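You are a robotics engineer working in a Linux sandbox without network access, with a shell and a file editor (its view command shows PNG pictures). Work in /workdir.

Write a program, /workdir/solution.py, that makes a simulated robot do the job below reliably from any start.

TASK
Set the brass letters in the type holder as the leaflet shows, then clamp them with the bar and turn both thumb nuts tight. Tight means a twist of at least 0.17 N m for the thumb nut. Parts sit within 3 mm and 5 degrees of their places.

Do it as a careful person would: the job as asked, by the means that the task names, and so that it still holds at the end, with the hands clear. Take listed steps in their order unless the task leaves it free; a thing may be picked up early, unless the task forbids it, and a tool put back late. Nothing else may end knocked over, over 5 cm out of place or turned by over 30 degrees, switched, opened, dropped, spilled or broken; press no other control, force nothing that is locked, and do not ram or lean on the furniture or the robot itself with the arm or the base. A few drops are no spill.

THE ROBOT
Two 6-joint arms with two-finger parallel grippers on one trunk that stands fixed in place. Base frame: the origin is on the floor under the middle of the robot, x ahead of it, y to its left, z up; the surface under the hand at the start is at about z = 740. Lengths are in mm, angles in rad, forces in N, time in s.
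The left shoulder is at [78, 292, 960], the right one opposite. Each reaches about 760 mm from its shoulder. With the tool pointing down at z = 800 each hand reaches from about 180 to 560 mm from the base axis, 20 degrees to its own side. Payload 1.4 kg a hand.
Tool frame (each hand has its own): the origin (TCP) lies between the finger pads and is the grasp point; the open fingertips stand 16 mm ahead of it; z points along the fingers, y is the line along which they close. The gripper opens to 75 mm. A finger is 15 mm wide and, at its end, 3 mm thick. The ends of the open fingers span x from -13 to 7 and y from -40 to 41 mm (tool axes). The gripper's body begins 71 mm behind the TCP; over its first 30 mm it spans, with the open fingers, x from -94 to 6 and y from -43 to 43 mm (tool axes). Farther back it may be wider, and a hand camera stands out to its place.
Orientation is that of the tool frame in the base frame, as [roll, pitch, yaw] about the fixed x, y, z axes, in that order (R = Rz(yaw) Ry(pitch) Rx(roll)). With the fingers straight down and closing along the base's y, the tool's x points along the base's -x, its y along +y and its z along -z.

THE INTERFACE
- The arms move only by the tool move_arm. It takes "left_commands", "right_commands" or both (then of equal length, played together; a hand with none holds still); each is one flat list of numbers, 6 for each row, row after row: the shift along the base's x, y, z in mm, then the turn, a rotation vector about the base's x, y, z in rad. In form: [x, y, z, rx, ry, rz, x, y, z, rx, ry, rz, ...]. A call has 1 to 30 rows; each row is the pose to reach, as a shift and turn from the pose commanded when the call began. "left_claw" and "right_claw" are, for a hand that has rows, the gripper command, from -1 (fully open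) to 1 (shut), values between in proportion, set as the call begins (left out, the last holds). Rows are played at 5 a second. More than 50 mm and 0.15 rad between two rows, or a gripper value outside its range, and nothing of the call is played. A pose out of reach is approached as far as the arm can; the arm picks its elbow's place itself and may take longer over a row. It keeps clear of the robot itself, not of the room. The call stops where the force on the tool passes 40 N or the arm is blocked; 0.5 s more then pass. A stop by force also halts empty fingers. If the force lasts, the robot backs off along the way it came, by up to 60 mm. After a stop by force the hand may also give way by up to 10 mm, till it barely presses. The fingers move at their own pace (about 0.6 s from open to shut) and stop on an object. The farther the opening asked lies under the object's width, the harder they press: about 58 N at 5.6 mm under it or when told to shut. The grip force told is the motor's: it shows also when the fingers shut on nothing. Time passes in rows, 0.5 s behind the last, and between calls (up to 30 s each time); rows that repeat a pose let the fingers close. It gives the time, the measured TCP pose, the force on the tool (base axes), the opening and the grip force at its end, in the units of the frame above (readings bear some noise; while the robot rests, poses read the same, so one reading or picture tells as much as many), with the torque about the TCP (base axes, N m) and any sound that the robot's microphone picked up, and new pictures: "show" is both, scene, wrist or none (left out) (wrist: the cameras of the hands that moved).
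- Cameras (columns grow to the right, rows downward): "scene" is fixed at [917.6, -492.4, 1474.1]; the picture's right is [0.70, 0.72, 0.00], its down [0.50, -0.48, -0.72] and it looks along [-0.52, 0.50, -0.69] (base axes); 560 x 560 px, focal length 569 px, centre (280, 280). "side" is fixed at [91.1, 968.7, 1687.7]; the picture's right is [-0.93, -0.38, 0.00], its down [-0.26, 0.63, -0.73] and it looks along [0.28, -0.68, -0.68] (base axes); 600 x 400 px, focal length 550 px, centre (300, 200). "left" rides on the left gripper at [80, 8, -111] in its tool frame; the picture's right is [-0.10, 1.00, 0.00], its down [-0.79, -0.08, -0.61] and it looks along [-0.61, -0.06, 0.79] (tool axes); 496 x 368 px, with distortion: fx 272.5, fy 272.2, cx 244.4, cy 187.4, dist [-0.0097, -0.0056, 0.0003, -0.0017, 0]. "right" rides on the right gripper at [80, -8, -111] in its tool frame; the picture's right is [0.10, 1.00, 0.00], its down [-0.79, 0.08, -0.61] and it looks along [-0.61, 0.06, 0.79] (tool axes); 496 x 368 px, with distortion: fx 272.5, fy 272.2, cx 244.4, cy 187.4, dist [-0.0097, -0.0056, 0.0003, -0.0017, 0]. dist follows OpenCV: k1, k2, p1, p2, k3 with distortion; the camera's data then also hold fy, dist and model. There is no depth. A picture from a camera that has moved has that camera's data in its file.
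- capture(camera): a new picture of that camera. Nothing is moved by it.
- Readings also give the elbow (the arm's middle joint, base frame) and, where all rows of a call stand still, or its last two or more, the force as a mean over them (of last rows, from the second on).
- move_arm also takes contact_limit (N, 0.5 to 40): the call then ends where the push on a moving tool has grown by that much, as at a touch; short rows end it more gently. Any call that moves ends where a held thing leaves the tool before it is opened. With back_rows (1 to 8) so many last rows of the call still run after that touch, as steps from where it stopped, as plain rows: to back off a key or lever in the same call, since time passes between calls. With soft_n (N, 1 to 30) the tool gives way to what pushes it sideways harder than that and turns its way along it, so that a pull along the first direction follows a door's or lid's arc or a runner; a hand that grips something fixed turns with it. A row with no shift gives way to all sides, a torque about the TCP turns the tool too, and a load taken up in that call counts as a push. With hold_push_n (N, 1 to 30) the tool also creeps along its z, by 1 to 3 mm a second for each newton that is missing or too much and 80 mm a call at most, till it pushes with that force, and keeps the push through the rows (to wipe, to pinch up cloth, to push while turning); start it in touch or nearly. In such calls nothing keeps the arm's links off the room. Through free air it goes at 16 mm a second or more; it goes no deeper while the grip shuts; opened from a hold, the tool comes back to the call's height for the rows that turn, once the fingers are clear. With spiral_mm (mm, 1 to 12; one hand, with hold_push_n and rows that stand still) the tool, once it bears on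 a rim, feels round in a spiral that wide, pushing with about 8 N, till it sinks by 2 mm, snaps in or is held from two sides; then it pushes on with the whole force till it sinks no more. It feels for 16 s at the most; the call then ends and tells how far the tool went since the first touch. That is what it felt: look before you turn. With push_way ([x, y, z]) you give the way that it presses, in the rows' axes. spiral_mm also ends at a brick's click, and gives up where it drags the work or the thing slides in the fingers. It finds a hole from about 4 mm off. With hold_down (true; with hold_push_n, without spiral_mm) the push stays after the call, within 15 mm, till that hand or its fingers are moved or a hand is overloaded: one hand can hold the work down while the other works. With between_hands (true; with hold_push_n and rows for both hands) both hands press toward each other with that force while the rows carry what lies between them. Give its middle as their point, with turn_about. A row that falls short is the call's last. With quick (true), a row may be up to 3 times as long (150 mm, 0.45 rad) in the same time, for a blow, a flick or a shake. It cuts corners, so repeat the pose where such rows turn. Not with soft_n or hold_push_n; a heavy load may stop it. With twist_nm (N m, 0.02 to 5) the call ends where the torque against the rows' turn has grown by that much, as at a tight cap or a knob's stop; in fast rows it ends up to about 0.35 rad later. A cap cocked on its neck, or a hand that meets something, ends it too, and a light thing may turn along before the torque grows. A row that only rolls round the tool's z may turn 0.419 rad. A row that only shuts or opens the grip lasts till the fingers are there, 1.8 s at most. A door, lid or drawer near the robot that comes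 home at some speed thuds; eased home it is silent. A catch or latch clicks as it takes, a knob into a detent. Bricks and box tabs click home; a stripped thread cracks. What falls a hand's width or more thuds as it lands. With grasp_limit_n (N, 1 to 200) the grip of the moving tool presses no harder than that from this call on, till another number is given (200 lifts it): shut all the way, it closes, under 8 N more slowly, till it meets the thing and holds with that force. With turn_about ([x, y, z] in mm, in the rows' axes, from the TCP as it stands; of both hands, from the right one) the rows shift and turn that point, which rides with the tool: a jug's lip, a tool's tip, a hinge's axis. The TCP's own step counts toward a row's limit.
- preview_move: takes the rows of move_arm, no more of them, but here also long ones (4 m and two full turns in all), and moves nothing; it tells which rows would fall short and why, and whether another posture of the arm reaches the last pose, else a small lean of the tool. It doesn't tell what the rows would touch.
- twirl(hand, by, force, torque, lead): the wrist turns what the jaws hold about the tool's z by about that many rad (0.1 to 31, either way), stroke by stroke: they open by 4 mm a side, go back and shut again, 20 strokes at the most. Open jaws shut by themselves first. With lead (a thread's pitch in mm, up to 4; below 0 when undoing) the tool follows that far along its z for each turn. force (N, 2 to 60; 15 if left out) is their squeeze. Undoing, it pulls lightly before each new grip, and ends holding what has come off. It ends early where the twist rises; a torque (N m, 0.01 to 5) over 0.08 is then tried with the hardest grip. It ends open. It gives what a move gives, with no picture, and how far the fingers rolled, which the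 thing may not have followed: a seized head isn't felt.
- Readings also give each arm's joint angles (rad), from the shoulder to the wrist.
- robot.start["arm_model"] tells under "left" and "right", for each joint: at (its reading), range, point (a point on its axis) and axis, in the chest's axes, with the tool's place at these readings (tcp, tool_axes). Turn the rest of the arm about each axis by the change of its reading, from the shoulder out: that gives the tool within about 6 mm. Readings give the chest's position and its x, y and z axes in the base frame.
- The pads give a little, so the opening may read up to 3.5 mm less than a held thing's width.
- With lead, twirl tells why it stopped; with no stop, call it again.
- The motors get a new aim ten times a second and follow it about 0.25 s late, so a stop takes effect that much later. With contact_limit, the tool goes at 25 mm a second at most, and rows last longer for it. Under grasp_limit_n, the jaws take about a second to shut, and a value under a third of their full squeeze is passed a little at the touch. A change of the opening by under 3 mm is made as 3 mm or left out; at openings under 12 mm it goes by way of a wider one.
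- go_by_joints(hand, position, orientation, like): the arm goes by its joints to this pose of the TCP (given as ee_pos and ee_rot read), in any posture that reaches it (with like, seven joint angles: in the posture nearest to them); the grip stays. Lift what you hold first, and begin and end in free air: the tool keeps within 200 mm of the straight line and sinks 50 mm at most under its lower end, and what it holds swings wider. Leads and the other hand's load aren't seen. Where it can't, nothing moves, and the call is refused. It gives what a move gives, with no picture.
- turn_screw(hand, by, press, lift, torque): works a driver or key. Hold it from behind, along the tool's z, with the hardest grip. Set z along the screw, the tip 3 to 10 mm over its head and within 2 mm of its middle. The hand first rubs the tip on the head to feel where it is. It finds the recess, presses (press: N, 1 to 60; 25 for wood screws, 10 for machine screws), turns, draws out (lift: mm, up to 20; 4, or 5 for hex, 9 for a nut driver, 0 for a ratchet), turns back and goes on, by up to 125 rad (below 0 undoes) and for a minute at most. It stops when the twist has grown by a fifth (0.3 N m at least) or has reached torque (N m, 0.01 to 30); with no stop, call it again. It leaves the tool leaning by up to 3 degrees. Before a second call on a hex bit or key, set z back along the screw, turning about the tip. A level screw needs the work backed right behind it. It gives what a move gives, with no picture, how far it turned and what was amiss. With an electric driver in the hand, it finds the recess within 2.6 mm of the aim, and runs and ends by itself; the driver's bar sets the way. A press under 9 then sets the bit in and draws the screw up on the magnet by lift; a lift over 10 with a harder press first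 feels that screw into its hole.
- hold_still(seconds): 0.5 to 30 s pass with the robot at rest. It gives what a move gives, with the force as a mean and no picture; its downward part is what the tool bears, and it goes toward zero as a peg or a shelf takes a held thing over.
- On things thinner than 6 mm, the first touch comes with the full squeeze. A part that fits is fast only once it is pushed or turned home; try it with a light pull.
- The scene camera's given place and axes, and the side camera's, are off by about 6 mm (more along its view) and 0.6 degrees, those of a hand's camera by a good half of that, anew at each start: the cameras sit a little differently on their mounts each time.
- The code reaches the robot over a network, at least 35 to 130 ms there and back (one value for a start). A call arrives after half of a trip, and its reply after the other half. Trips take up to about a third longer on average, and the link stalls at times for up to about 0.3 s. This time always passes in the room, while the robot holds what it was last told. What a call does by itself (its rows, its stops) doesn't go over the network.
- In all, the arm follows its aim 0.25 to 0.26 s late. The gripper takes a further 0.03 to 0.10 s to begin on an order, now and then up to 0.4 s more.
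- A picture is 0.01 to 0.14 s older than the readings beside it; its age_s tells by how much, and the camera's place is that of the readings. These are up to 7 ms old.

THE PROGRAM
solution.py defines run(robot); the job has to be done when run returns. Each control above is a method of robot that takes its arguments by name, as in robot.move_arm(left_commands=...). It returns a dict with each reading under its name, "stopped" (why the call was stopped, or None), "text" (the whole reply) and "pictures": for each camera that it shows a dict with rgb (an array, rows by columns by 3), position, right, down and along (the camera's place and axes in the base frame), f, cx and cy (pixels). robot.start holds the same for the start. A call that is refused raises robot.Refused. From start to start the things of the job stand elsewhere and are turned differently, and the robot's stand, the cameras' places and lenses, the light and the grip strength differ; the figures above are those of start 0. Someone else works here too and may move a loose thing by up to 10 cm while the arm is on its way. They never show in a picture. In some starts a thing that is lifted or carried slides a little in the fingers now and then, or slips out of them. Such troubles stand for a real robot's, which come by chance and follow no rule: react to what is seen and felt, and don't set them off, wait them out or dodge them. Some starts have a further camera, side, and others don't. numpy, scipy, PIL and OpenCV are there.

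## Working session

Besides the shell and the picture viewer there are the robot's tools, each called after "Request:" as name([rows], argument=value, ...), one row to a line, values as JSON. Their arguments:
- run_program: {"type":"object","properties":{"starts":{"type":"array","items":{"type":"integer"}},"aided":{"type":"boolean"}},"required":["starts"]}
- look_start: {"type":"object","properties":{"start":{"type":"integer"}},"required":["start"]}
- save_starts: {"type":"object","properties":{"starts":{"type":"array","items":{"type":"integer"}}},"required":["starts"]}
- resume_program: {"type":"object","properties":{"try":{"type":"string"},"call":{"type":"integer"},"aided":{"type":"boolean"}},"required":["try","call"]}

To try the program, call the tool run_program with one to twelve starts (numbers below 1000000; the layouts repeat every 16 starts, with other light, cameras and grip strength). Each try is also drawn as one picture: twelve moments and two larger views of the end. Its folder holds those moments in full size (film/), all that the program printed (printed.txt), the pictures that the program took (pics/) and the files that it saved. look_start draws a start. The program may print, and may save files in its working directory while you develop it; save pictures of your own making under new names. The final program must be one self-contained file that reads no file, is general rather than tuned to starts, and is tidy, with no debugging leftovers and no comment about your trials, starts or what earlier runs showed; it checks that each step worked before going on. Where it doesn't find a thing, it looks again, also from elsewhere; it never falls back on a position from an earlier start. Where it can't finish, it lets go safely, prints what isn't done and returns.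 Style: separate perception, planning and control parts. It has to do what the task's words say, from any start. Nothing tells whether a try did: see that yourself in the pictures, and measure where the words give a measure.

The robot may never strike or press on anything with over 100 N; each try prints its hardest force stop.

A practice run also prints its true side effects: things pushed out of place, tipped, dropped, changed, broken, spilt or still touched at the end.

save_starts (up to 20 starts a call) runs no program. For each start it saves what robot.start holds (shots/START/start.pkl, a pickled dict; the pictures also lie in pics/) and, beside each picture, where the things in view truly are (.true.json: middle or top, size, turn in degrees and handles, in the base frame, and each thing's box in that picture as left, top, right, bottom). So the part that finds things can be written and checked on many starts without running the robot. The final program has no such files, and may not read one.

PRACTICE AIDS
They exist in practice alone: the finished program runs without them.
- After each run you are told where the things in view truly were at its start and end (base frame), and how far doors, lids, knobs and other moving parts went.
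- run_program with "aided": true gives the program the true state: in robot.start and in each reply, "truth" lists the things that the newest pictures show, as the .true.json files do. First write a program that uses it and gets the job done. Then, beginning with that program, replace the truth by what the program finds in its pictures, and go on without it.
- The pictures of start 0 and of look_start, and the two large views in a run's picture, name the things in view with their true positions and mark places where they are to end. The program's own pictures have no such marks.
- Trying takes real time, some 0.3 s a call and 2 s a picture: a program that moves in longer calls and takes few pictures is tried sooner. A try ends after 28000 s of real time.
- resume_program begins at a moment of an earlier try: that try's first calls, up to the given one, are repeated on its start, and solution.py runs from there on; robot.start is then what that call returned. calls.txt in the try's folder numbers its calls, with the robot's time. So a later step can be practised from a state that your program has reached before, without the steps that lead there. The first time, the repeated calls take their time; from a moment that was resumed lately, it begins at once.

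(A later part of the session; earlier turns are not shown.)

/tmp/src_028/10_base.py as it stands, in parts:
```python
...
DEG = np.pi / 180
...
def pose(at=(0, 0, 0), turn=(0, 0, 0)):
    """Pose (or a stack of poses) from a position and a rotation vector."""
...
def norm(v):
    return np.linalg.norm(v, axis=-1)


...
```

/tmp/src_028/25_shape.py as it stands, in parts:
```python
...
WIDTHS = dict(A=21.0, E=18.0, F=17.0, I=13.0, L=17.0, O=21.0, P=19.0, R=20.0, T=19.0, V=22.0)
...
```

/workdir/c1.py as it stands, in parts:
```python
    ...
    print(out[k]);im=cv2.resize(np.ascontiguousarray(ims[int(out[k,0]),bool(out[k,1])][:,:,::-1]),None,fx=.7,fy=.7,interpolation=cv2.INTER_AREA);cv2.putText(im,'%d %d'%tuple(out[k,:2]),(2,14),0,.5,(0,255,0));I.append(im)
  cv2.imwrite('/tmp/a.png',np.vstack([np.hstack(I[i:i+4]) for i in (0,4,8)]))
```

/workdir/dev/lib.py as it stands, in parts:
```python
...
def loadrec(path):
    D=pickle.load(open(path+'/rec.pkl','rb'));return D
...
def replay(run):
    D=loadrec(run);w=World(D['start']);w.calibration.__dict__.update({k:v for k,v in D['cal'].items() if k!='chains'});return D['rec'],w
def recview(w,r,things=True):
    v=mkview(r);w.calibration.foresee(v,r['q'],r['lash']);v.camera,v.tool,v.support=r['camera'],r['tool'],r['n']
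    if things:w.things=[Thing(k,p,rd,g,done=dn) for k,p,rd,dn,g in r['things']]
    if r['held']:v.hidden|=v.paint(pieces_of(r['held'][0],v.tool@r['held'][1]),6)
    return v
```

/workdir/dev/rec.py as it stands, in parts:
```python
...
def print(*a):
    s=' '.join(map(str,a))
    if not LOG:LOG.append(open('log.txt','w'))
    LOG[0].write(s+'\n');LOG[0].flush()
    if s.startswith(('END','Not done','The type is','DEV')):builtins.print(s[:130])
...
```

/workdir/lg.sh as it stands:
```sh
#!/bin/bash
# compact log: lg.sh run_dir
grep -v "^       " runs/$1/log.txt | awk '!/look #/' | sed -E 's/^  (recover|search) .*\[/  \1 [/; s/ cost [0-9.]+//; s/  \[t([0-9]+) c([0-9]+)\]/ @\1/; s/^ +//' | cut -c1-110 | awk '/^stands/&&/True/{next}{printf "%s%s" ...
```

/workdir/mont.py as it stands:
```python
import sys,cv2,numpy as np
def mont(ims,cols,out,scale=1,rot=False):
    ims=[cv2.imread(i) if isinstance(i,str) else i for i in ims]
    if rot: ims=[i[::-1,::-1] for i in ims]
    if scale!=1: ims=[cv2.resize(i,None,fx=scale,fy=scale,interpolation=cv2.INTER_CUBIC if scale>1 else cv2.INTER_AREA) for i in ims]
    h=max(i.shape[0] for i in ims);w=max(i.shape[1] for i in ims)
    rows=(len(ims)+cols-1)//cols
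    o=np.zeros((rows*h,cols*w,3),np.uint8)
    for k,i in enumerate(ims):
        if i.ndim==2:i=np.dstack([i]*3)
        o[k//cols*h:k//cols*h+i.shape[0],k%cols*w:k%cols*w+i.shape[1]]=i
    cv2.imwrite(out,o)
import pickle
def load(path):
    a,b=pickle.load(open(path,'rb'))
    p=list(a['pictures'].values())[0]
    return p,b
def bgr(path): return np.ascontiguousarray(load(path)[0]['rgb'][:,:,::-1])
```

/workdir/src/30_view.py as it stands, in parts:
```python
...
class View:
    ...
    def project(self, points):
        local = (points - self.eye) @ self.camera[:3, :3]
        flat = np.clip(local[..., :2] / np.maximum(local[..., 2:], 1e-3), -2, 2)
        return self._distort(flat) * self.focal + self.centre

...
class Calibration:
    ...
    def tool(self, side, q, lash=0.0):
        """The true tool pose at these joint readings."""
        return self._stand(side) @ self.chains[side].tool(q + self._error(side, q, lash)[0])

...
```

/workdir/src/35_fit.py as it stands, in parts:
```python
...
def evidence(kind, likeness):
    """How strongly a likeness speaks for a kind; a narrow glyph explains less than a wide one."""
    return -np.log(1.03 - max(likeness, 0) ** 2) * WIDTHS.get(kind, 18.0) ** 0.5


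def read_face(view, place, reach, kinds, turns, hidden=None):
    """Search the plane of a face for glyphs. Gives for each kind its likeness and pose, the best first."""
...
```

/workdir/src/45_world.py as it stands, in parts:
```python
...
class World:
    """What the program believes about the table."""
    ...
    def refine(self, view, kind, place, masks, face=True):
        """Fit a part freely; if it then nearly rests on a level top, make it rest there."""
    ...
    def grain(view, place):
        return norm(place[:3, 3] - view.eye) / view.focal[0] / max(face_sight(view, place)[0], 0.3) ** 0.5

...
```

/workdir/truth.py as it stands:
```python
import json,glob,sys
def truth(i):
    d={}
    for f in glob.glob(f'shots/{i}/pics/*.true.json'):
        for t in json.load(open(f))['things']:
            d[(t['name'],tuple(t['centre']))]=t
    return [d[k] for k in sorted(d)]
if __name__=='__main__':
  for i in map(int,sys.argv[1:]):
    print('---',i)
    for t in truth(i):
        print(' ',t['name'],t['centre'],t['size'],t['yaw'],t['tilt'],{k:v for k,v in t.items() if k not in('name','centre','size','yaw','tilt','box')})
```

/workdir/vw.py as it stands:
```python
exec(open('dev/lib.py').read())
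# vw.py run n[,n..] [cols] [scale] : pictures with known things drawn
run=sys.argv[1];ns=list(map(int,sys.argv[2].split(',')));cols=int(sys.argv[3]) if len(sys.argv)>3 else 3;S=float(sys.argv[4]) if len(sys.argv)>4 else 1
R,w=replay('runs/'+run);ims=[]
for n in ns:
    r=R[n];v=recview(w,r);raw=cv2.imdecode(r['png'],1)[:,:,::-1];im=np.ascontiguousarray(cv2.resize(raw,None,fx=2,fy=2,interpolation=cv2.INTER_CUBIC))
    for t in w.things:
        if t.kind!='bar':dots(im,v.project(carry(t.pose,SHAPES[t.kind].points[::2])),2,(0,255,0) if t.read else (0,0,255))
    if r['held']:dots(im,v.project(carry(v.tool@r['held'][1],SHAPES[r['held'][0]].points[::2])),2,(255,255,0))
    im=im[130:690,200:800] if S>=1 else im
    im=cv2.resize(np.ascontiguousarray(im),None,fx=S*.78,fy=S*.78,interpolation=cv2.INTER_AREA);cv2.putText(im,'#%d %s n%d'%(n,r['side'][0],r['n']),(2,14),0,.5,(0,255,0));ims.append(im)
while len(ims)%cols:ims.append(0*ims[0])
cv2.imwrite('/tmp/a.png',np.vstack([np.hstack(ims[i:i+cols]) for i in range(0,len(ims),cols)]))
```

```bash
cd /workdir && cat > c3.py <<'E'
from dev.lib import *
# c3.py run x,y,z n,n,... : close-ups and readings
run=sys.argv[1];R,w=replay('runs/'+run);ims=[]
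for spec in sys.argv[2:]:
  p,ns=spec.split(':');p=np.array(list(map(float,p.split(','))))
  for n in map(int,ns.split(',')):
    v=recview(w,R[n]);c=v.project(p+10*Z);raw=cv2.imdecode(R[n]['png'],1)[:,:,::-1];h=int(30*v.focal[0]/norm(p-v.eye))
    im=cv2.resize(cv2.getRectSubPix(np.ascontiguousarray(raw),(2*h,2*h),tuple(map(float,c))),(220,220),interpolation=cv2.INTER_CUBIC);cv2.putText(im,'#%d %s'%(n,R[n]['side'][0]),(2,14),0,.5,(0,255,0));ims.append(im)
    th=min(w.things,key=lambda t:norm(t.middle-p),default=None);th=th if th and norm(th.middle-p)<25 else None
    masks=w.masks(v,p,th);g=read_face(v,pose(p-15.5*Z),14,tuple(WIDTHS),np.arange(0,360,15)*DEG,masks[0])[:5]
    print(n,'grain %.2f'%w.grain(v,pose(p)),' '.join('%s %.2f>%.3f/%.2f e%.1f;'%(k,l,f.face,f.outline,evidence(k,f.face)) for k,l,pl in g for f in [w.refine(v,k,pl,masks)]))
while len(ims)%6:ims.append(0*ims[0])
cv2.imwrite('/tmp/a.png',np.vstack([np.hstack(ims[i:i+6]) for i in range(0,len(ims),6)]))
E
python c3.py 029_start16 346,293,763:21,24,41,49,62,109 335,-99,755:102,103,104,108,131,132
```

```text
21 grain 1.03 I -1.00>nan/nan enan; F -1.00>nan/nan enan; L -1.00>nan/nan enan; E -1.00>nan/nan enan; P -1.00>nan/nan enan;
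24 grain 1.15 I 0.93>0.978/0.62 e9.4; F 0.88>0.943/0.56 e8.1; P 0.85>0.955/0.58 e9.3; L 0.83>0.837/0.02 e4.6; E 0.82>0.871/0.60 e5.5;
41 grain 0.72 P 0.93>0.986/0.53 e12.4; I 0.93>0.957/0.05 e7.8; L 0.85>0.894/0.03 e6.0; F 0.83>0.861/0.15 e5.1; T 0.79>0.841/0.08 e4.9;
49 grain 0.84 P 0.95>0.986/0.76 e12.4; I 0.90>0.915/0.34 e5.9; L 0.82>0.824/0.10 e4.3; F 0.78>0.801/0.39 e3.9; T 0.74>0.768/0.14 e3.6;
62 grain 0.90 P 0.95>0.987/0.50 e12.5; I 0.92>0.967/0.41 e8.5; L 0.83>0.837/0.00 e4.6; F 0.82>0.852/0.46 e4.9; A 0.78>0.820/0.28 e4.7;
109 grain 1.09 P 0.98>0.988/0.32 e12.7; I 0.91>0.922/0.28 e6.2; L 0.83>0.790/0.27 e3.7; F 0.81>0.827/0.52 e4.4; A 0.76>0.758/0.36 e3.6;
102 grain 0.99 L 0.88>0.944/0.80 e8.2; I 0.83>0.873/0.53 e4.7; P 0.77>0.776/0.14 e3.7; R 0.75>0.087/0.39 e-0.1; F 0.74>0.648/0.27 e2.0;
103 grain 0.82 L 0.93>0.954/0.89 e8.7; I 0.90>0.986/0.74 e10.3; R 0.72>0.810/0.86 e4.4; E 0.67>0.566/0.60 e1.5; F 0.66>0.713/0.92 e2.7;
104 grain 0.83 L 0.91>0.966/0.85 e9.6; I 0.89>0.970/0.49 e8.7; R 0.69>0.801/0.75 e4.2; F 0.68>0.694/0.48 e2.5; E 0.66>0.704/0.35 e2.7;
108 grain 1.10 L 0.95>0.980/0.61 e11.0; T 0.90>0.921/0.42 e7.4; I 0.91>0.928/0.44 e6.4; F 0.83>0.811/0.22 e4.1; E 0.78>0.775/0.21 e3.6;
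131 grain 0.91 L 0.93>0.985/0.93 e11.6; I 0.89>0.941/0.41 e7.0; T 0.81>0.878/0.27 e5.9; E 0.77>0.827/0.80 e4.5; F 0.76>0.833/0.64 e4.5;
132 grain 0.96 L 0.95>0.988/0.90 e12.1; I 0.90>0.939/0.40 e6.9; T 0.82>0.878/0.33 e5.9; E 0.78>0.827/0.81 e4.5; F 0.76>0.830/0.61 e4.4;
```

View /tmp/a.png

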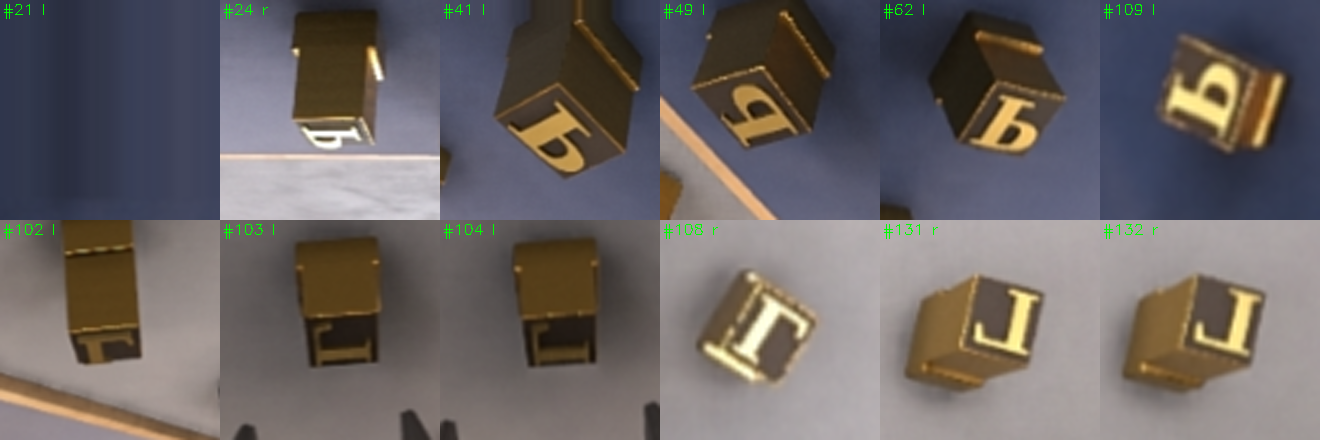

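```bash
cd /workdir; n=$(grep -n "Trying" runs/029_start19/log.txt | sed -n 2p | cut -d: -f1); sed -n "$((n-8)),$((n+26))p" runs/029_start19/log.txt | cut -c1-230 | sed -E 's/^  recover .*\[/  recover [/'; grep "Trying" runs/029_start19/log.txt | cut -c15-30 | uniq -c | head -20 | tr '\n' ';'
```

```text
       press   [ 1.1 -3.4 -1.6] [-0.3 -0.3 -0.4] F[-1.   3.4 -1. ]
     look #63 l t481 n190 jump [ 0.  -0.2 -0.1]
     stands E True 0.91 [1.  0.3] -0.7
  pick L!(285,211,763) left w18 cost 1.3 last  [t481 c286]
     look #64 l t486 n97 jump [-0.8 -0.2  0.1]
  seat L  [t493 c294]
     look #65 l t496 n181 jump [ 0.4  0.5 -0.2] held [-0.1 -0.1  0.3  0.1  0.5  0.1] f0.97 o0.39
     STOPPED stopped in row 5 (left hand): the held thing left the tool; the commanded pose is now the measured one
Trying again: the left arm stopped: stopped in row 5 (left hand): the held thing left the tool; the commanded pose is now the measured one.
  recover [t498 c298]
     shut to 0.0
     look #66 l t505 n131 jump [ 0.2 -0.4  0.3]
  proofread I?(308,124,750 t96) F!(350,211,763) R!(401,218,763) A!(286,326,763) E!(453,249,763) E(547,245,755) P!(220,277,763) L!(213,229,763) bar(338,-378,759) nut!(251,-298,753) nut!(458,-313,753) T!(182,-295,755) L?(469,30,748 
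     look #67 l t511 n305 jump [-0.4  0.5 -0. ]
     stands O True 0.98 [1.4 0. ] -0.1
     stands R True 0.98 [1.3 0.1] 0.4
     stands R True 0.98 [ 1.3 -0. ] 0.4
     stands A True 0.98 [ 1.4 -0.3] 0.1
     stands V True 0.98 [ 1.2 -0.7] -0.4
     stands E True 0.96 [ 1.4 -0.9] -0.1
  pick L!(213,229,763) left w18 cost 1.7 last  [t511 c305]
     look #68 l t519 n188 jump [ 0.1 -0.2 -0.2]
  seat L  [t526 c314]
     look #69 l t531 n113 jump [-0.4  0.7 -1.5] held UNSEEN
       go      [ 3.5 10.7 15.7] [ -3.1 -10.    0.5] F[ 0.   0.8 -1. ]
     look #70 l t534 n107 jump [ 0.3 -0.3  0.6] held UNSEEN
       go      [ 5.  -3.2 15.8] [ -4.  -10.5   0. ] F[-1.4  2.7 -0.5]
       press   [ 5.  -2.3 13.8] [ -3.7 -10.4   0.1] F[ 0.3  2.1 -1.1]
       go      [ 5.  -1.9  7.6] [ -3.6 -10.4   0.1] F[-0.1  2.1 -1.4]
       go      [-0.5 -3.3  0.6] [-2.3 -2.4 -0.1] F[ 0.5  1.5 -0.9]
       go      [-0.4 -3.5 -0.7] [-0.3 -0.2 -0.1] F[-0.6  4.7 -1. ]
       press   [ 1.  -3.3 -2.8] [-0.7 -0.1 -0.2] F[-0.6  0.8  0.3]
     look #71 l t554 n136 jump [ 0.1 -0.7 -1. ]
     stands L True 0.94 [0.2 0.2] 0.5
  pick A!(285,327,763) left w21 cost 2.2   [t554 c329]
      1 the right arm st;      1 the left arm sto;      6 the right arm st;     18 there is no plac;     35 the right arm st;
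```

```bash
cd /workdir && n=$(grep -n "Trying" runs/029_start19/log.txt | sed -n 3p | cut -d: -f1); sed -n "$((n-8)),$((n+26))p" runs/029_start19/log.txt | cut -c1-200 | sed -E 's/^  recover .*\[/  recover [/'; python - <<'E'
from dev.lib import *
D=loadrec('runs/029_start19');w=World(D['start'])
c=max(D['states']);S=pickle.loads(D['states'][c]);h=S['hands']['right'];print(sorted(D['states'])[-4:],h['q'],w.chains['right'].tool(h['q']).round(2),h['hold'].round(2),h['width'])
print(D['rec'][-1]['t'],len(D['rec']))
E
```

```text
     shut to 12.0
  put [ 353.1 -256.7  750.8] tilt 15  [t829 c470]
     look #95 r t836 n118 jump [-0.3  0.6  0.3] held UNSEEN
     look #96 r t844 n118 jump [ 0.1 -0.7  0.2]
  pick L?(470,28,748 t90) right w18 cost 2.8   [t844 c480]
     look #97 r t859 n58 jump [-0.6  0.6  1.4]
  put [ 253.7 -116.4  742.2] tilt 15  [t866 c488]
     look #98 r t875 n189 jump [ 0.5 -0.8  1.4] held UNSEEN
Trying again: the right arm stopped: out of reach.
  recover [t878 c494]
Trying again: the right arm stopped: out of reach.
  recover [t881 c496]
Trying again: the right arm stopped: out of reach.
  recover [t883 c498]
Trying again: the right arm stopped: out of reach.
  recover [t885 c500]
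Trying again: the right arm stopped: out of reach.
  recover [t887 c502]
Trying again: the right arm stopped: out of reach.
  recover [t889 c504]
     look #99 r t902 n200 jump [ 0.2 -0.  -0.3] held UNSEEN
Trying again: there is no place to put the L down.
  recover [t902 c509]
     look #100 r t908 n201 jump [-0.3  0.   0.2] held UNSEEN
Trying again: there is no place to put the L down.
  recover [t908 c512]
     look #101 r t920 n202 jump [-0.   0.3 -0.4] held UNSEEN
Trying again: there is no place to put the L down.
  recover [t920 c516]
     look #102 r t931 n202 jump [-0.1 -0.   0.3] held UNSEEN
Trying again: there is no place to put the L down.
  recover [t931 c520]
     look #103 r t942 n202 jump [-0.1  0.2  0.1] held UNSEEN
Trying again: there is no place to put the L down.
  recover [t942 c524]
[454, 458, 480, 647] [ 1.21  0.81  1.75  1.51  0.77 -0.52] [[   0.25   -0.86    0.45  264.4 ]
 [  -0.35   -0.52   -0.78 -130.7 ]
 [   0.9     0.04   -0.43  894.8 ]
 [   0.      0.      0.      1.  ]] [[ -0.    -0.5    0.87 -19.97]
 [ -1.     0.    -0.     0.  ]
 [ -0.    -0.87  -0.5   25.69]
 [  0.     0.     0.     1.  ]] 17.900000000000002
1081.6 117
```

View /workdir/runs/029_start19/film.png

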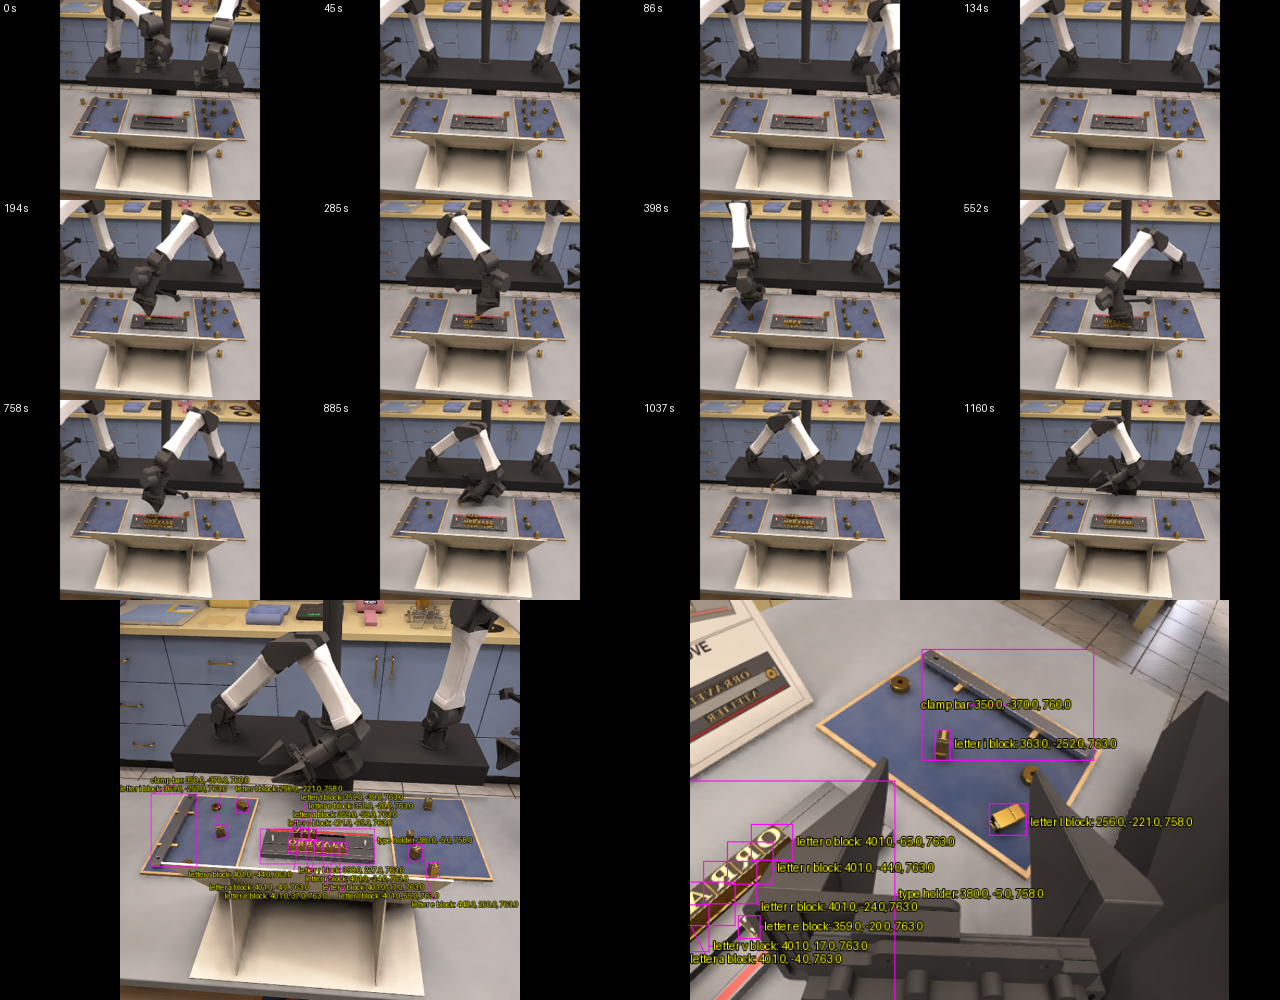

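```bash
cd /workdir && ./lg.sh 029_start21 | sed -E 's/^(recover|search|proofread) .*(@[0-9]+|\[.*)/\1/; s/Trying again: //; s/close_in[^;]*//' | grep -v "^$" | awk '/I[!?(]|lump|hold|slot|shut/' | cut -c1-330 | sed -n 1,46p
```

```text
inspect lump?(416,46,753) @99; inspect L?(416,42,750 t96) @110; inspect T?(416,42,750 t96) @116; inspect lump?(453,-524,753) @158; survey done t167 [ 478.9 -108.3   -0.   449.6  181.9   -0.   446.3 -398.5   -0. ]
pick I!(413,289,763) left w18 last @806; the left hand did not get hold of the I.; recover [t822 c462]; pick I!(411,286,764 t15) left w18 last @830; Trying again: the I is not as it was.; recover [t832 c469]; pick I!(409,282,764 t30) left w18 last @839; seat I @849
the E does not go into its slot.; recover [t1015 c556]; put [335. -40. 740.] tilt 0 @1023
inspect I?(459,-73,762 t90) @1052; inspect I?(459,-73,762 t90) @1057; inspect lump?(458,-71,769) @1065; pick I?(460,-71,762 t90) left w18  @1071; shut to 0.0
the left hand did not get hold of the I.; recover [t1101 c605]; inspect I?(460,-74,762 t90) @1110; inspect lump?(459,-76,769) @1123; inspect lump?(459,-62,769) @1132; pick lump?(461,-71,769) right w38 last @1138; shut to 0.0
the right hand did not get hold of the lump.; recover [t1153 c629]; inspect lump?(461,-64,769) @1161; inspect lump?(459,-60,769) @1165; inspect lump?(458,-59,769) @1176; pick I?(460,-61,762 t90) left w18  @1182; shut to 0.0
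the left hand did not get hold of the I.; recover [t1206 c652]; inspect I?(459,-57,762 t90) @1214; inspect L?(457,-59,766 t96) @1228; inspect L?(457,-59,766 t96) @1231; pick lump?(456,-59,769) right w38 last @1240; shut to 0.0
the right hand did not get hold of the lump.; recover [t1254 c676]; inspect lump?(458,-64,769) @1267; inspect I?(458,-62,762 t90) @1271; inspect I?(458,-63,762 t90) @1276; pick I?(458,-64,762 t90) left w18 last @1287; 
shut to 0.0
the left hand did not get hold of the I.; recover [t1314 c703]; inspect lump?(458,-65,769) @1322; inspect lump?(459,-64,769) @1336; inspect L?(457,-58,766 t96) @1340; pick lump?(457,-63,769) right w38 last @1350; shut to 0.0
the right hand did not get hold of the lump.; recover [t1364 c726]; inspect lump?(459,-63,769) @1372; inspect I?(459,-60,762 t90) @1376; inspect I?(460,-59,762 t90) @1380; pick I?(459,-59,762 t90) left w31  @1390; shut to 0.0
the left hand did not get hold of the I.; recover [t1421 c751]; inspect I?(461,-60,762 t90) @1429; inspect lump?(459,-60,769) @1444; inspect L?(458,-58,766 t96) @1447; pick lump?(457,-58,769) right w38 last @1456; 
shut to 0.0
the right hand did not get hold of the lump.; recover [t1471 c775]; inspect lump?(457,-66,769) @1489; inspect I?(458,-65,762 t90) @1492; inspect I?(458,-62,762 t90) @1502; pick I?(459,-67,762 t90) right w18  @1512; shut to 0.0
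the right hand did not get hold of the I.; recover [t1538 c802]; inspect I?(460,-67,762 t90) @1546; inspect lump?(460,-68,769) @1556; inspect I?(457,-58,762 t90) @1559; pick I?(457,-58,762 t90) right w18  @1563; shut to 0.0
the right hand did not get hold of the I.; recover [t1586 c825]; inspect I?(458,-57,762 t90) @1594; inspect L?(456,-65,766 t96) @1606; inspect I?(457,-58,762 t90) @1610; inspect I?(458,-57,762 t90) @1620; pick I?(457,-57,762 t90) left w18  @1631; shut to 0.0
the left hand did not get hold of the I.; recover [t1658 c854]; inspect lump?(458,-57,769) @1666; inspect lump?(460,-72,769) @1680; inspect L?(458,-63,766 t96) @1684; pick lump?(458,-67,769) right w38 last @1694; STOPPED stopped in row 4 (right hand): the held thing left the tool; the commanded pose is now the measured on
the right arm stopped: stopped in row 4 (right hand): the held thing left the tool; the commande; recover [t1710 c879]; shut to 0.0
inspect L?(460,-78,766 t96) @1718; inspect L?(460,-78,766 t96) @1722; inspect lump?(457,-63,769) @1731; pick lump?(458,-69,769) right w38 last @1737; put [ 335. -200.  740.] tilt 0 @1754
inspect I?(341,-188,746 t90) @1767; pick I!(341,-187,747 t90) left w18  @1783; put [455.  223.8 749.7] tilt 15 @1800
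pick I!(451,222,763) left w18 last @1820; seat I @1842
the right arm stopped: stopped in row 6 (right hand): the held thing left the tool; the commande; recover [t2080 c1079]; shut to 0.0
```

```bash
cd /workdir && n=$(grep -n "did not get hold of the I" runs/029_start21/log.txt | head -1 | cut -d: -f1); sed -n "$((n-4)),$((n+112))p" runs/029_start21/log.txt | cut -c1-130 | sed -E 's/^  (recover|proofread) .*\[/  \1 [/' | grep -v "stands . True" | awk '!/^       /||++k%3==0' | head -64
```

```text
     look #90 r t806 n162 jump [-0.2  0.2  0. ]
  pick I!(413,289,763) left w18 cost 1.6 last  [t806 c453]
     look #91 l t816 n31 jump [-0.2  0.3  0.2]
Trying again: the left hand did not get hold of the I.
  recover T?(415,42,750 t96) F!(482,117,763) I(419,295,756 t11) P!(352,182,763) R!(352,117,763) bar(446,-474,759) nut!(398,-330,75
     look #92 l t830 n42 jump [-0.4 -0.3 -0.5]
  pick I!(411,286,764 t15) left w18 cost 1.6 last  [t830 c466]
     look #93 l t832 n35 jump [-0.   0.3  0.2]
Trying again: the I is not as it was.
  recover T?(415,42,750 t96) F!(482,117,763) I!(409,282,764 t30) P!(352,182,763) R!(352,117,763) bar(446,-474,759) nut!(398,-330,7
     look #94 l t839 n39 jump [-0.2 -0.4 -0.3]
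  pick I!(409,282,764 t30) left w18 cost 1.6 last  [t839 c472]
     look #95 l t842 n56 jump [-0.5 -0.2 -0.3]
  seat I  [t849 c480]
     look #96 l t858 n117 jump [-0.   0.1 -0.2] held [ 1.  -0.1  1.4  0.  -0.2 -0. ] fnan o0.42
     look #97 l t866 n82 jump [0.2 0.  0.1] held UNSEEN
       go      [-1.1  8.1 -1. ] [ 0.2 -2.1  0.2] F[ 0.   0.2 -0.6]
     look #98 l t881 n115 jump [1.1 0.5 0.4]
  pick T?(415,42,750 t96) right w19 cost 2.5   [t881 c496]
     look #99 r t901 n0 jump [-0. -0.  0.]
  put [ 333.1 -196.7  742.8] tilt 15  [t910 c507]
     look #100 r t917 n117 jump [1.9 0.7 2.3] held UNSEEN
     look #101 r t926 n119 jump [0.1 0.9 0.4]
  pick E!(338,-202,755) right w18 cost 1.3 last  [t926 c516]
     look #102 r t931 n64 jump [-0.2 -0.2 -0.3]
  seat E  [t938 c524]
     look #103 r t943 n134 jump [0.  0.2 0.2] held [ 0.1 -0.1 -0.2  0.  -0.1  0. ] f0.91 o0.46
       go      [ 2.4 10.  15.4] [-0.  -9.9 -0.2] F[-0.8 -0.8 -1.2]
     look #104 r t946 n78 jump [ 0.2 -0.3  0.1] held [ 0.1  0.  -0.2 -0.1 -0.1  0. ] f0.89 o0.45
       press   [ 2.6 11.9 12.9] [ 0.3 -9.3 -0. ] F[ 0.5 -0.3  3.7]
       go      [-19.5   8.4  19. ] [-0.4 -5.3  0.1] F[ 0.4 -0.7 -0.7]
     look #105 r t967 n85 jump [ 0.4 -0.3  0.1] held [ 0.2  0.  -0.3 -0.   0.   0. ] f0.89 o0.43
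       go      [ 1.3  9.7 11.8] [ 0.  -3.  -0.1] F[-1.2 -1.3  2.2]
       press   [-18.7   9.9  10.4] [-0.3 -5.4  0.1] F[-1.  -1.   3.7]
     look #106 r t995 n81 jump [0.1 0.3 0.4] held [ 0.  -0.  -0.1 -0.  -0.   0. ] f0.89 o0.37
       go      [ 5.2 10.2 14.4] [  0.2 -10.4  -0.1] F[-1.2 -0.6  2.8]
       press   [-8.6 12.  12. ] [ 0.2 -7.   0.1] F[ 0.2 -0.1  4.6]
Trying again: the E does not go into its slot.
  recover F!(482,117,763) P!(352,182,763) R!(352,117,763) bar(446,-474,759) nut!(398,-330,753) nut(327,-415,753) L?(457,-66,766 t9
     look #107 r t1023 n131 jump [-0.1 -0.7 -0.7] held [ 0.1  0.  -0.1  0.  -0.1  0. ] f0.92 o0.21
  put [335. -40. 740.] tilt 0  [t1023 c560]
     look #108 r t1029 n95 jump [ 0.4 -0.5  0.7] held [ 0.   0.1 -0.4 -0.  -0.5  0.2] f0.82 o0.88
     look #109 r t1038 n90 jump [-0.2 -0.4  0.3]
  proofread F!(482,117,763) P!(352,182,763) R!(352,117,763) bar(446,-474,759) nut!(398,-330,753) nut(327,-415,753) I?(459,-73,762 
     look #110 r t1043 n172 jump [ 0.   0.2 -1. ]
     stands O False nan [0. 0.] 0.0
     look #111 r t1043 n179 jump [-0.   0.1  0.1]
     stands O False nan [0. 0.] 0.0
     look #112 r t1046 n165 jump [ 0.7  0.  -1.5]
     stands L False 0.75 [6.  0.2] -1.5
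     look #113 r t1046 n159 jump [0.  0.  0.1]
     stands I False 0.66 [-0.8  5.7] 3.8
     look #114 r t1046 n156 jump [ 0. -0.  0.]
     stands I False 0.54 [ 5.4 -1.1] -1.4
     look #115 r t1050 n162 jump [0.7 0.5 0.1]
     stands I False 0.61 [-1.6 -0.4] 1.5
     look #116 r t1052 n164 jump [0.1 0.5 0.3]
  inspect I?(459,-73,762 t90)  [t1052 c584]
     look #117 r t1057 n0 jump [-0. -0. -0.]
  inspect I?(459,-73,762 t90)  [t1057 c587]
     look #118 r t1065 n118 jump [1.5 0.7 2.1]
  inspect lump?(458,-71,769)  [t1065 c591]
     look #119 r t1071 n155 jump [ 0.8 -0.7  1. ]
  pick I?(460,-71,762 t90) left w18 cost 3.9   [t1071 c594]
```

```bash
cd /workdir && sed -i 's/Thing(k,p,rd,g,done=dn)/Thing(k,p,rd,grain=g,done=dn)/' dev/lib.py && python vw.py 029_start21 91,95,96,98,103,110,116,119 4 0.75
```

```text
(no output)
```

View /tmp/a.png

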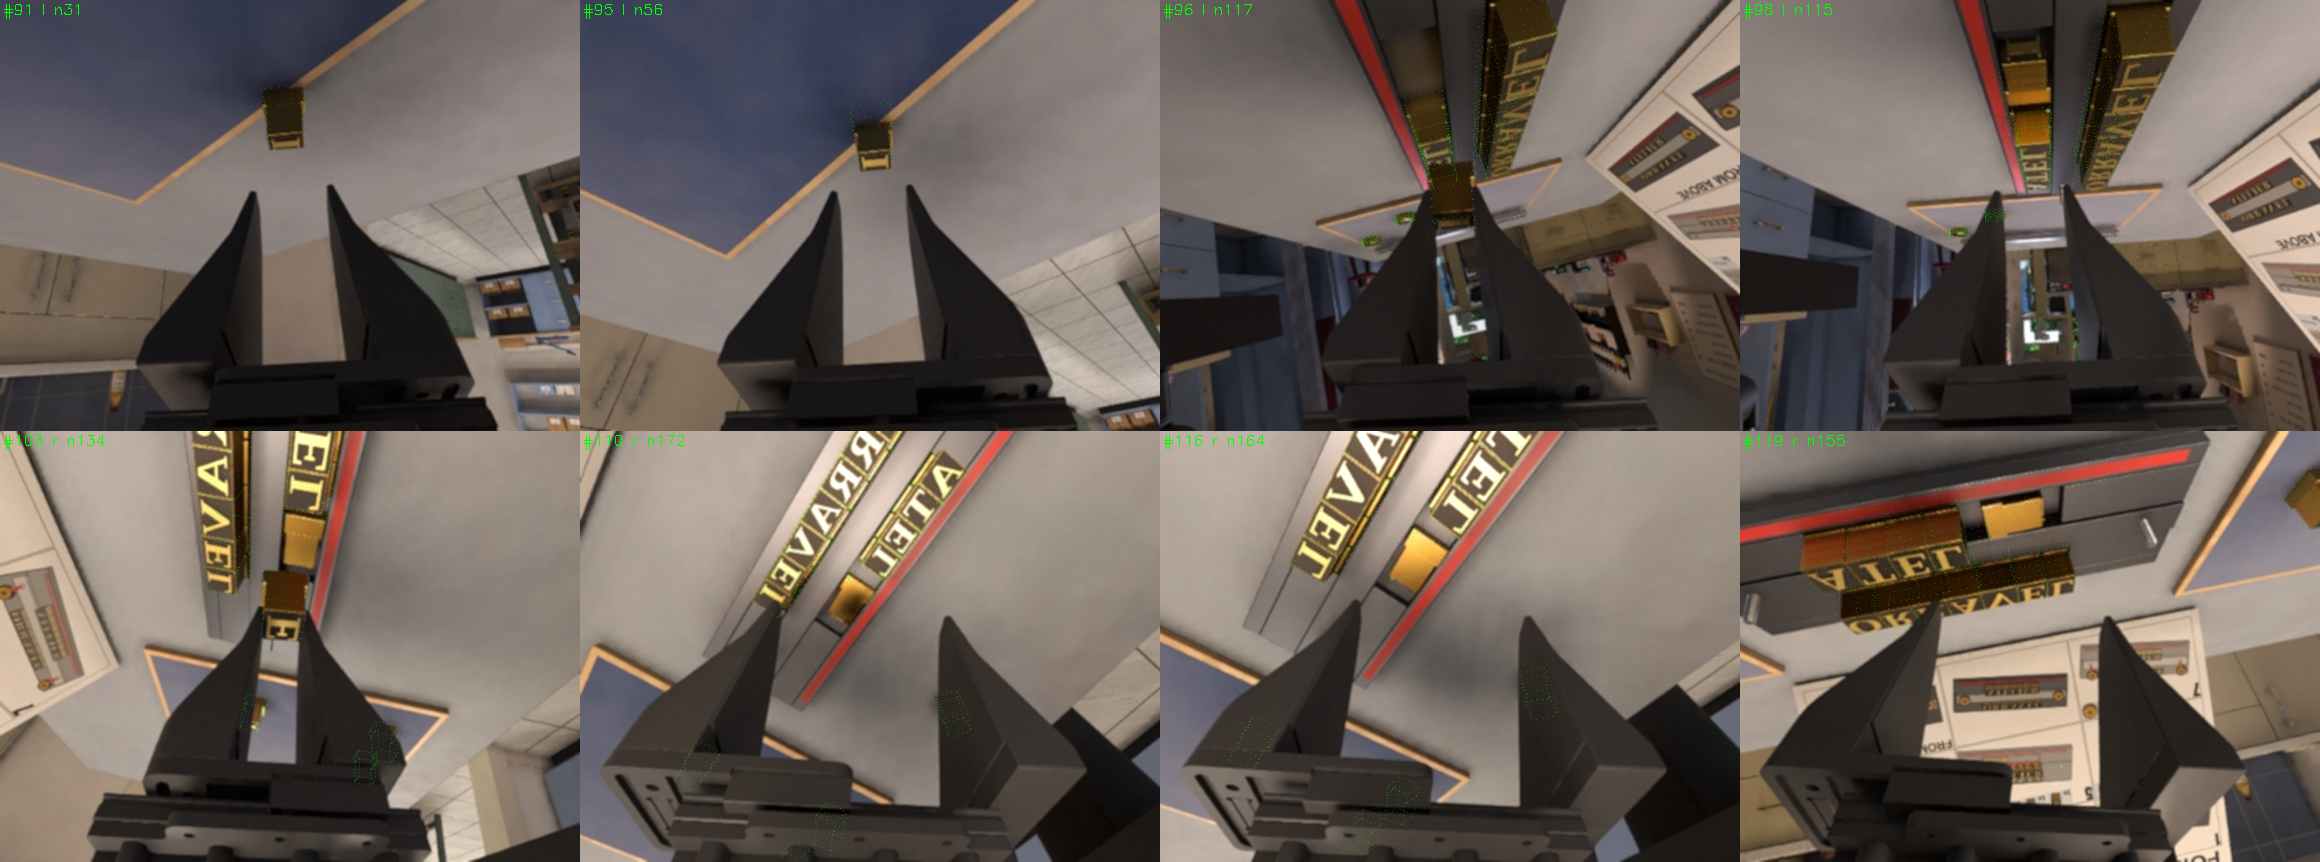

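```bash
cd /workdir && n=$(grep -n "^  search" runs/029_start22/log.txt | head -1 | cut -d: -f1); head -$n runs/029_start22/log.txt | grep -v "^       \|look #\|stands . True\|close_in" | tail -8 | cut -c1-260; echo ...; tail -n +$n runs/029_start22/log.txt | grep -v "^       \|look #\|stands . True\|close_in" | awk '!/^  search/||++k%11==0' | head -12 | cut -c1-260; echo; grep -B3 -A1 "no way there" runs/029_start17/log.txt | grep -v "look #\|^--" | sed -E 's/^  recover .*\[/  recover [/' | cut -c1-120 | head -14
```

```text
  pick nut!(640,-230,753) right w24 cost 3.1 last  [t1622 c839]
  start_nut right 80  [t1639 c849]
     sank False [ 2.8 -1.6  0.3]
     sank True [-4.8  2.4 -2.4]
     turn   h33.0 M0.01 lag -0.1 F[1.3 0.4 0.5] g19  t1665
     nut_height None
     nut_height None
  search F!(528,212,763) P!(397,277,763)  [t1686 c874]
...
  search F!(529,212,763) P!(398,276,763)  [t1724 c904]
  search F!(529,212,763) P!(398,276,763)  [t1803 c948]
  search F!(529,212,763) P!(397,276,763)  [t1863 c985]
  inspect lump?(557,103,769)  [t1886 c997]
     nut_height None
  inspect nut?(543,110,768 t90)  [t1900 c1004]
     nut_height None
  inspect nut?(543,110,768 t90)  [t1910 c1010]
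     nut_height None
  pick nut!(532,110,784 t39) left w24 cost 1.3 last  [t1927 c1018]
     is_caught False
  put [354.9  96.8 747.7] tilt 40  [t1947 c1028]

     preview: left hand would fall short: row 24, 25 (row 24: the arm woul ... (row 24: the arm would meet the robot's b
     preview: left hand would fall short: row 18, 19, 20, 21, 22 (row 18:  ... (row 18: the arm would meet the robot's b
     preview: left hand would fall short: row 24, 25, 26, 27, 28 (row 24:  ... (row 24: the arm would meet the robot's b
Trying again: the left arm finds no way there.
  recover [t956 c522]
     preview: left hand would fall short: row 23, 24 (row 23: the arm woul ... (row 23: the arm would meet the robot's b
     preview: left hand would fall short: row 17, 18, 19, 20 (row 17: the  ... (row 17: the arm would meet the robot's b
     preview: left hand would fall short: row 26, 27, 28 (row 26: the arm  ... (row 26: the arm would meet the robot's b
Trying again: the left arm finds no way there.
  recover [t963 c529]
     preview: left hand would fall short: row 24, 25 (row 24: the arm woul ... (row 24: the arm would meet the robot's b
     preview: left hand would fall short: row 22, 23, 24 (row 22: the arm  ... (row 22: the arm would meet the robot's b
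     preview: left hand would fall short: row 27, 28, 29 (row 27: the arm  ... (row 27: the arm would meet the robot's b
Trying again: the left arm finds no way there.
```

```bash
cd /workdir && sed -n 1,83p src/50_space.py | sed -n 1,60p; grep -n "RESTS =" -B2 -A6 src/25_shape.py; grep -n "def resting" -A8 src/25_shape.py
```

```text
# ======================================================================================
# Planning: free space
# ======================================================================================

CRUISE = TABLE + 62  # above this height nothing loose stands on the table


def box(place, low, high):
    """A box given by its extent in a frame: pose of its middle and half sizes."""
    low, high = np.array(low, float), np.array(high, float)
    return place @ pose((low + high) / 2), (high - low) / 2


def corners(solid):
    return carry(solid[0], grid([-1, 1], [-1, 1], [-1, 1]) * solid[1])


def depth_in(points, solid):
    """Signed distance of points from a box."""
    over = abs((points - solid[0][:3, 3]) @ solid[0][:3, :3]) - solid[1]
    return norm(np.maximum(over, 0)) + np.minimum(over.max(-1), 0)


def hand_points(opening):
    """Balls (x, y, z, radius; tool frame) that stand for the fingers, the gripper and the camera."""
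    balls = []
    for z in (15, 12, 9, 6, 3, 0, -5, -10, -22, -36, -50, -62):
        far, thick = np.interp(z, *FLARE) + 1, np.interp(z, (-62, -36, -10, 15), (30, 15, 8, 2))
        xs = np.linspace(6, far, int((6 - far) / 14) + 2)
        for y in {opening / 2 + 1, opening / 2 + thick - 1}:
            balls.append(grid(xs, [-y, y], [z], [1 if z > -20 else 3]))
    balls.append(grid(np.linspace(-86, -2, 5), np.linspace(-36, 36, 4), [-80], [10]))
    balls.append(grid([-44], [0], [-115, -145, -175], [33]))
    balls.append(grid(np.linspace(0, 66, 5), [0], [-126], [9]))
    balls.append([[87, 0, -120, 22]])
    return np.vstack(balls)


class Space:
    """The obstacles round the hands, as boxes."""

    def __init__(self, solids):
        self.solids = list(solids)

    def distances(self, tools, balls, up_to=30.0):
        """For each tool pose, the distance of each of these balls from the nearest obstacle."""
        tools = np.asarray(tools)
        points = carry(tools.reshape(-1, 4, 4), balls[:, :3]).reshape(-1, 3)
        radius = np.tile(balls[:, 3], len(points) // len(balls))
        least = np.minimum(points[:, 2] - TABLE - radius, up_to)
        low = np.flatnonzero(points[:, 2] - radius < CRUISE + up_to)
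        for solid in self.solids:
            span = corners(solid)
            near = low if span[:, 2].max() < CRUISE else np.arange(len(points))
            for axis in range(3):
                apart = abs(points[near, axis] - solid[0][axis, 3]) - radius[near]
                near = near[apart < np.ptp(span[:, axis]) / 2 + up_to]
            least[near] = np.minimum(least[near], depth_in(points[near], solid) - radius[near])
        return least.reshape(*tools.shape[:-2], len(balls))

114-CLAMPED = BAR_SEAT + BAR_HEIGHT  # the height of a nut that is home
115-LEAN = np.pi / 2 + np.arctan((FOOT_DEPTH - BODY_DEPTH) / 2 / (BODY_HEIGHT - FOOT_HEIGHT))
116:RESTS = pose(turn=[0 * X, np.pi / 2 * X, -np.pi / 2 * X, LEAN * Y, -LEAN * Y, np.pi * X])  # upright, lying, on its face
117-
118-
119-def resting(kind, turn, at, ground):
120-    """The pose of a part that is turned like this, has its middle over a point and touches the ground."""
121-    low = carry(turn, SHAPES[kind].corners)[..., 2].min(-1)
122-    shift = np.asarray(at, float) * (1, 1, 0) - carry(turn, SHAPES[kind].middle) * (1, 1, 0)
119:def resting(kind, turn, at, ground):
120-    """The pose of a part that is turned like this, has its middle over a point and touches the ground."""
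121-    low = carry(turn, SHAPES[kind].corners)[..., 2].min(-1)
122-    shift = np.asarray(at, float) * (1, 1, 0) - carry(turn, SHAPES[kind].middle) * (1, 1, 0)
123-    return shifted(turn, shift + np.multiply.outer(ground - low, Z))
124-
125-
```

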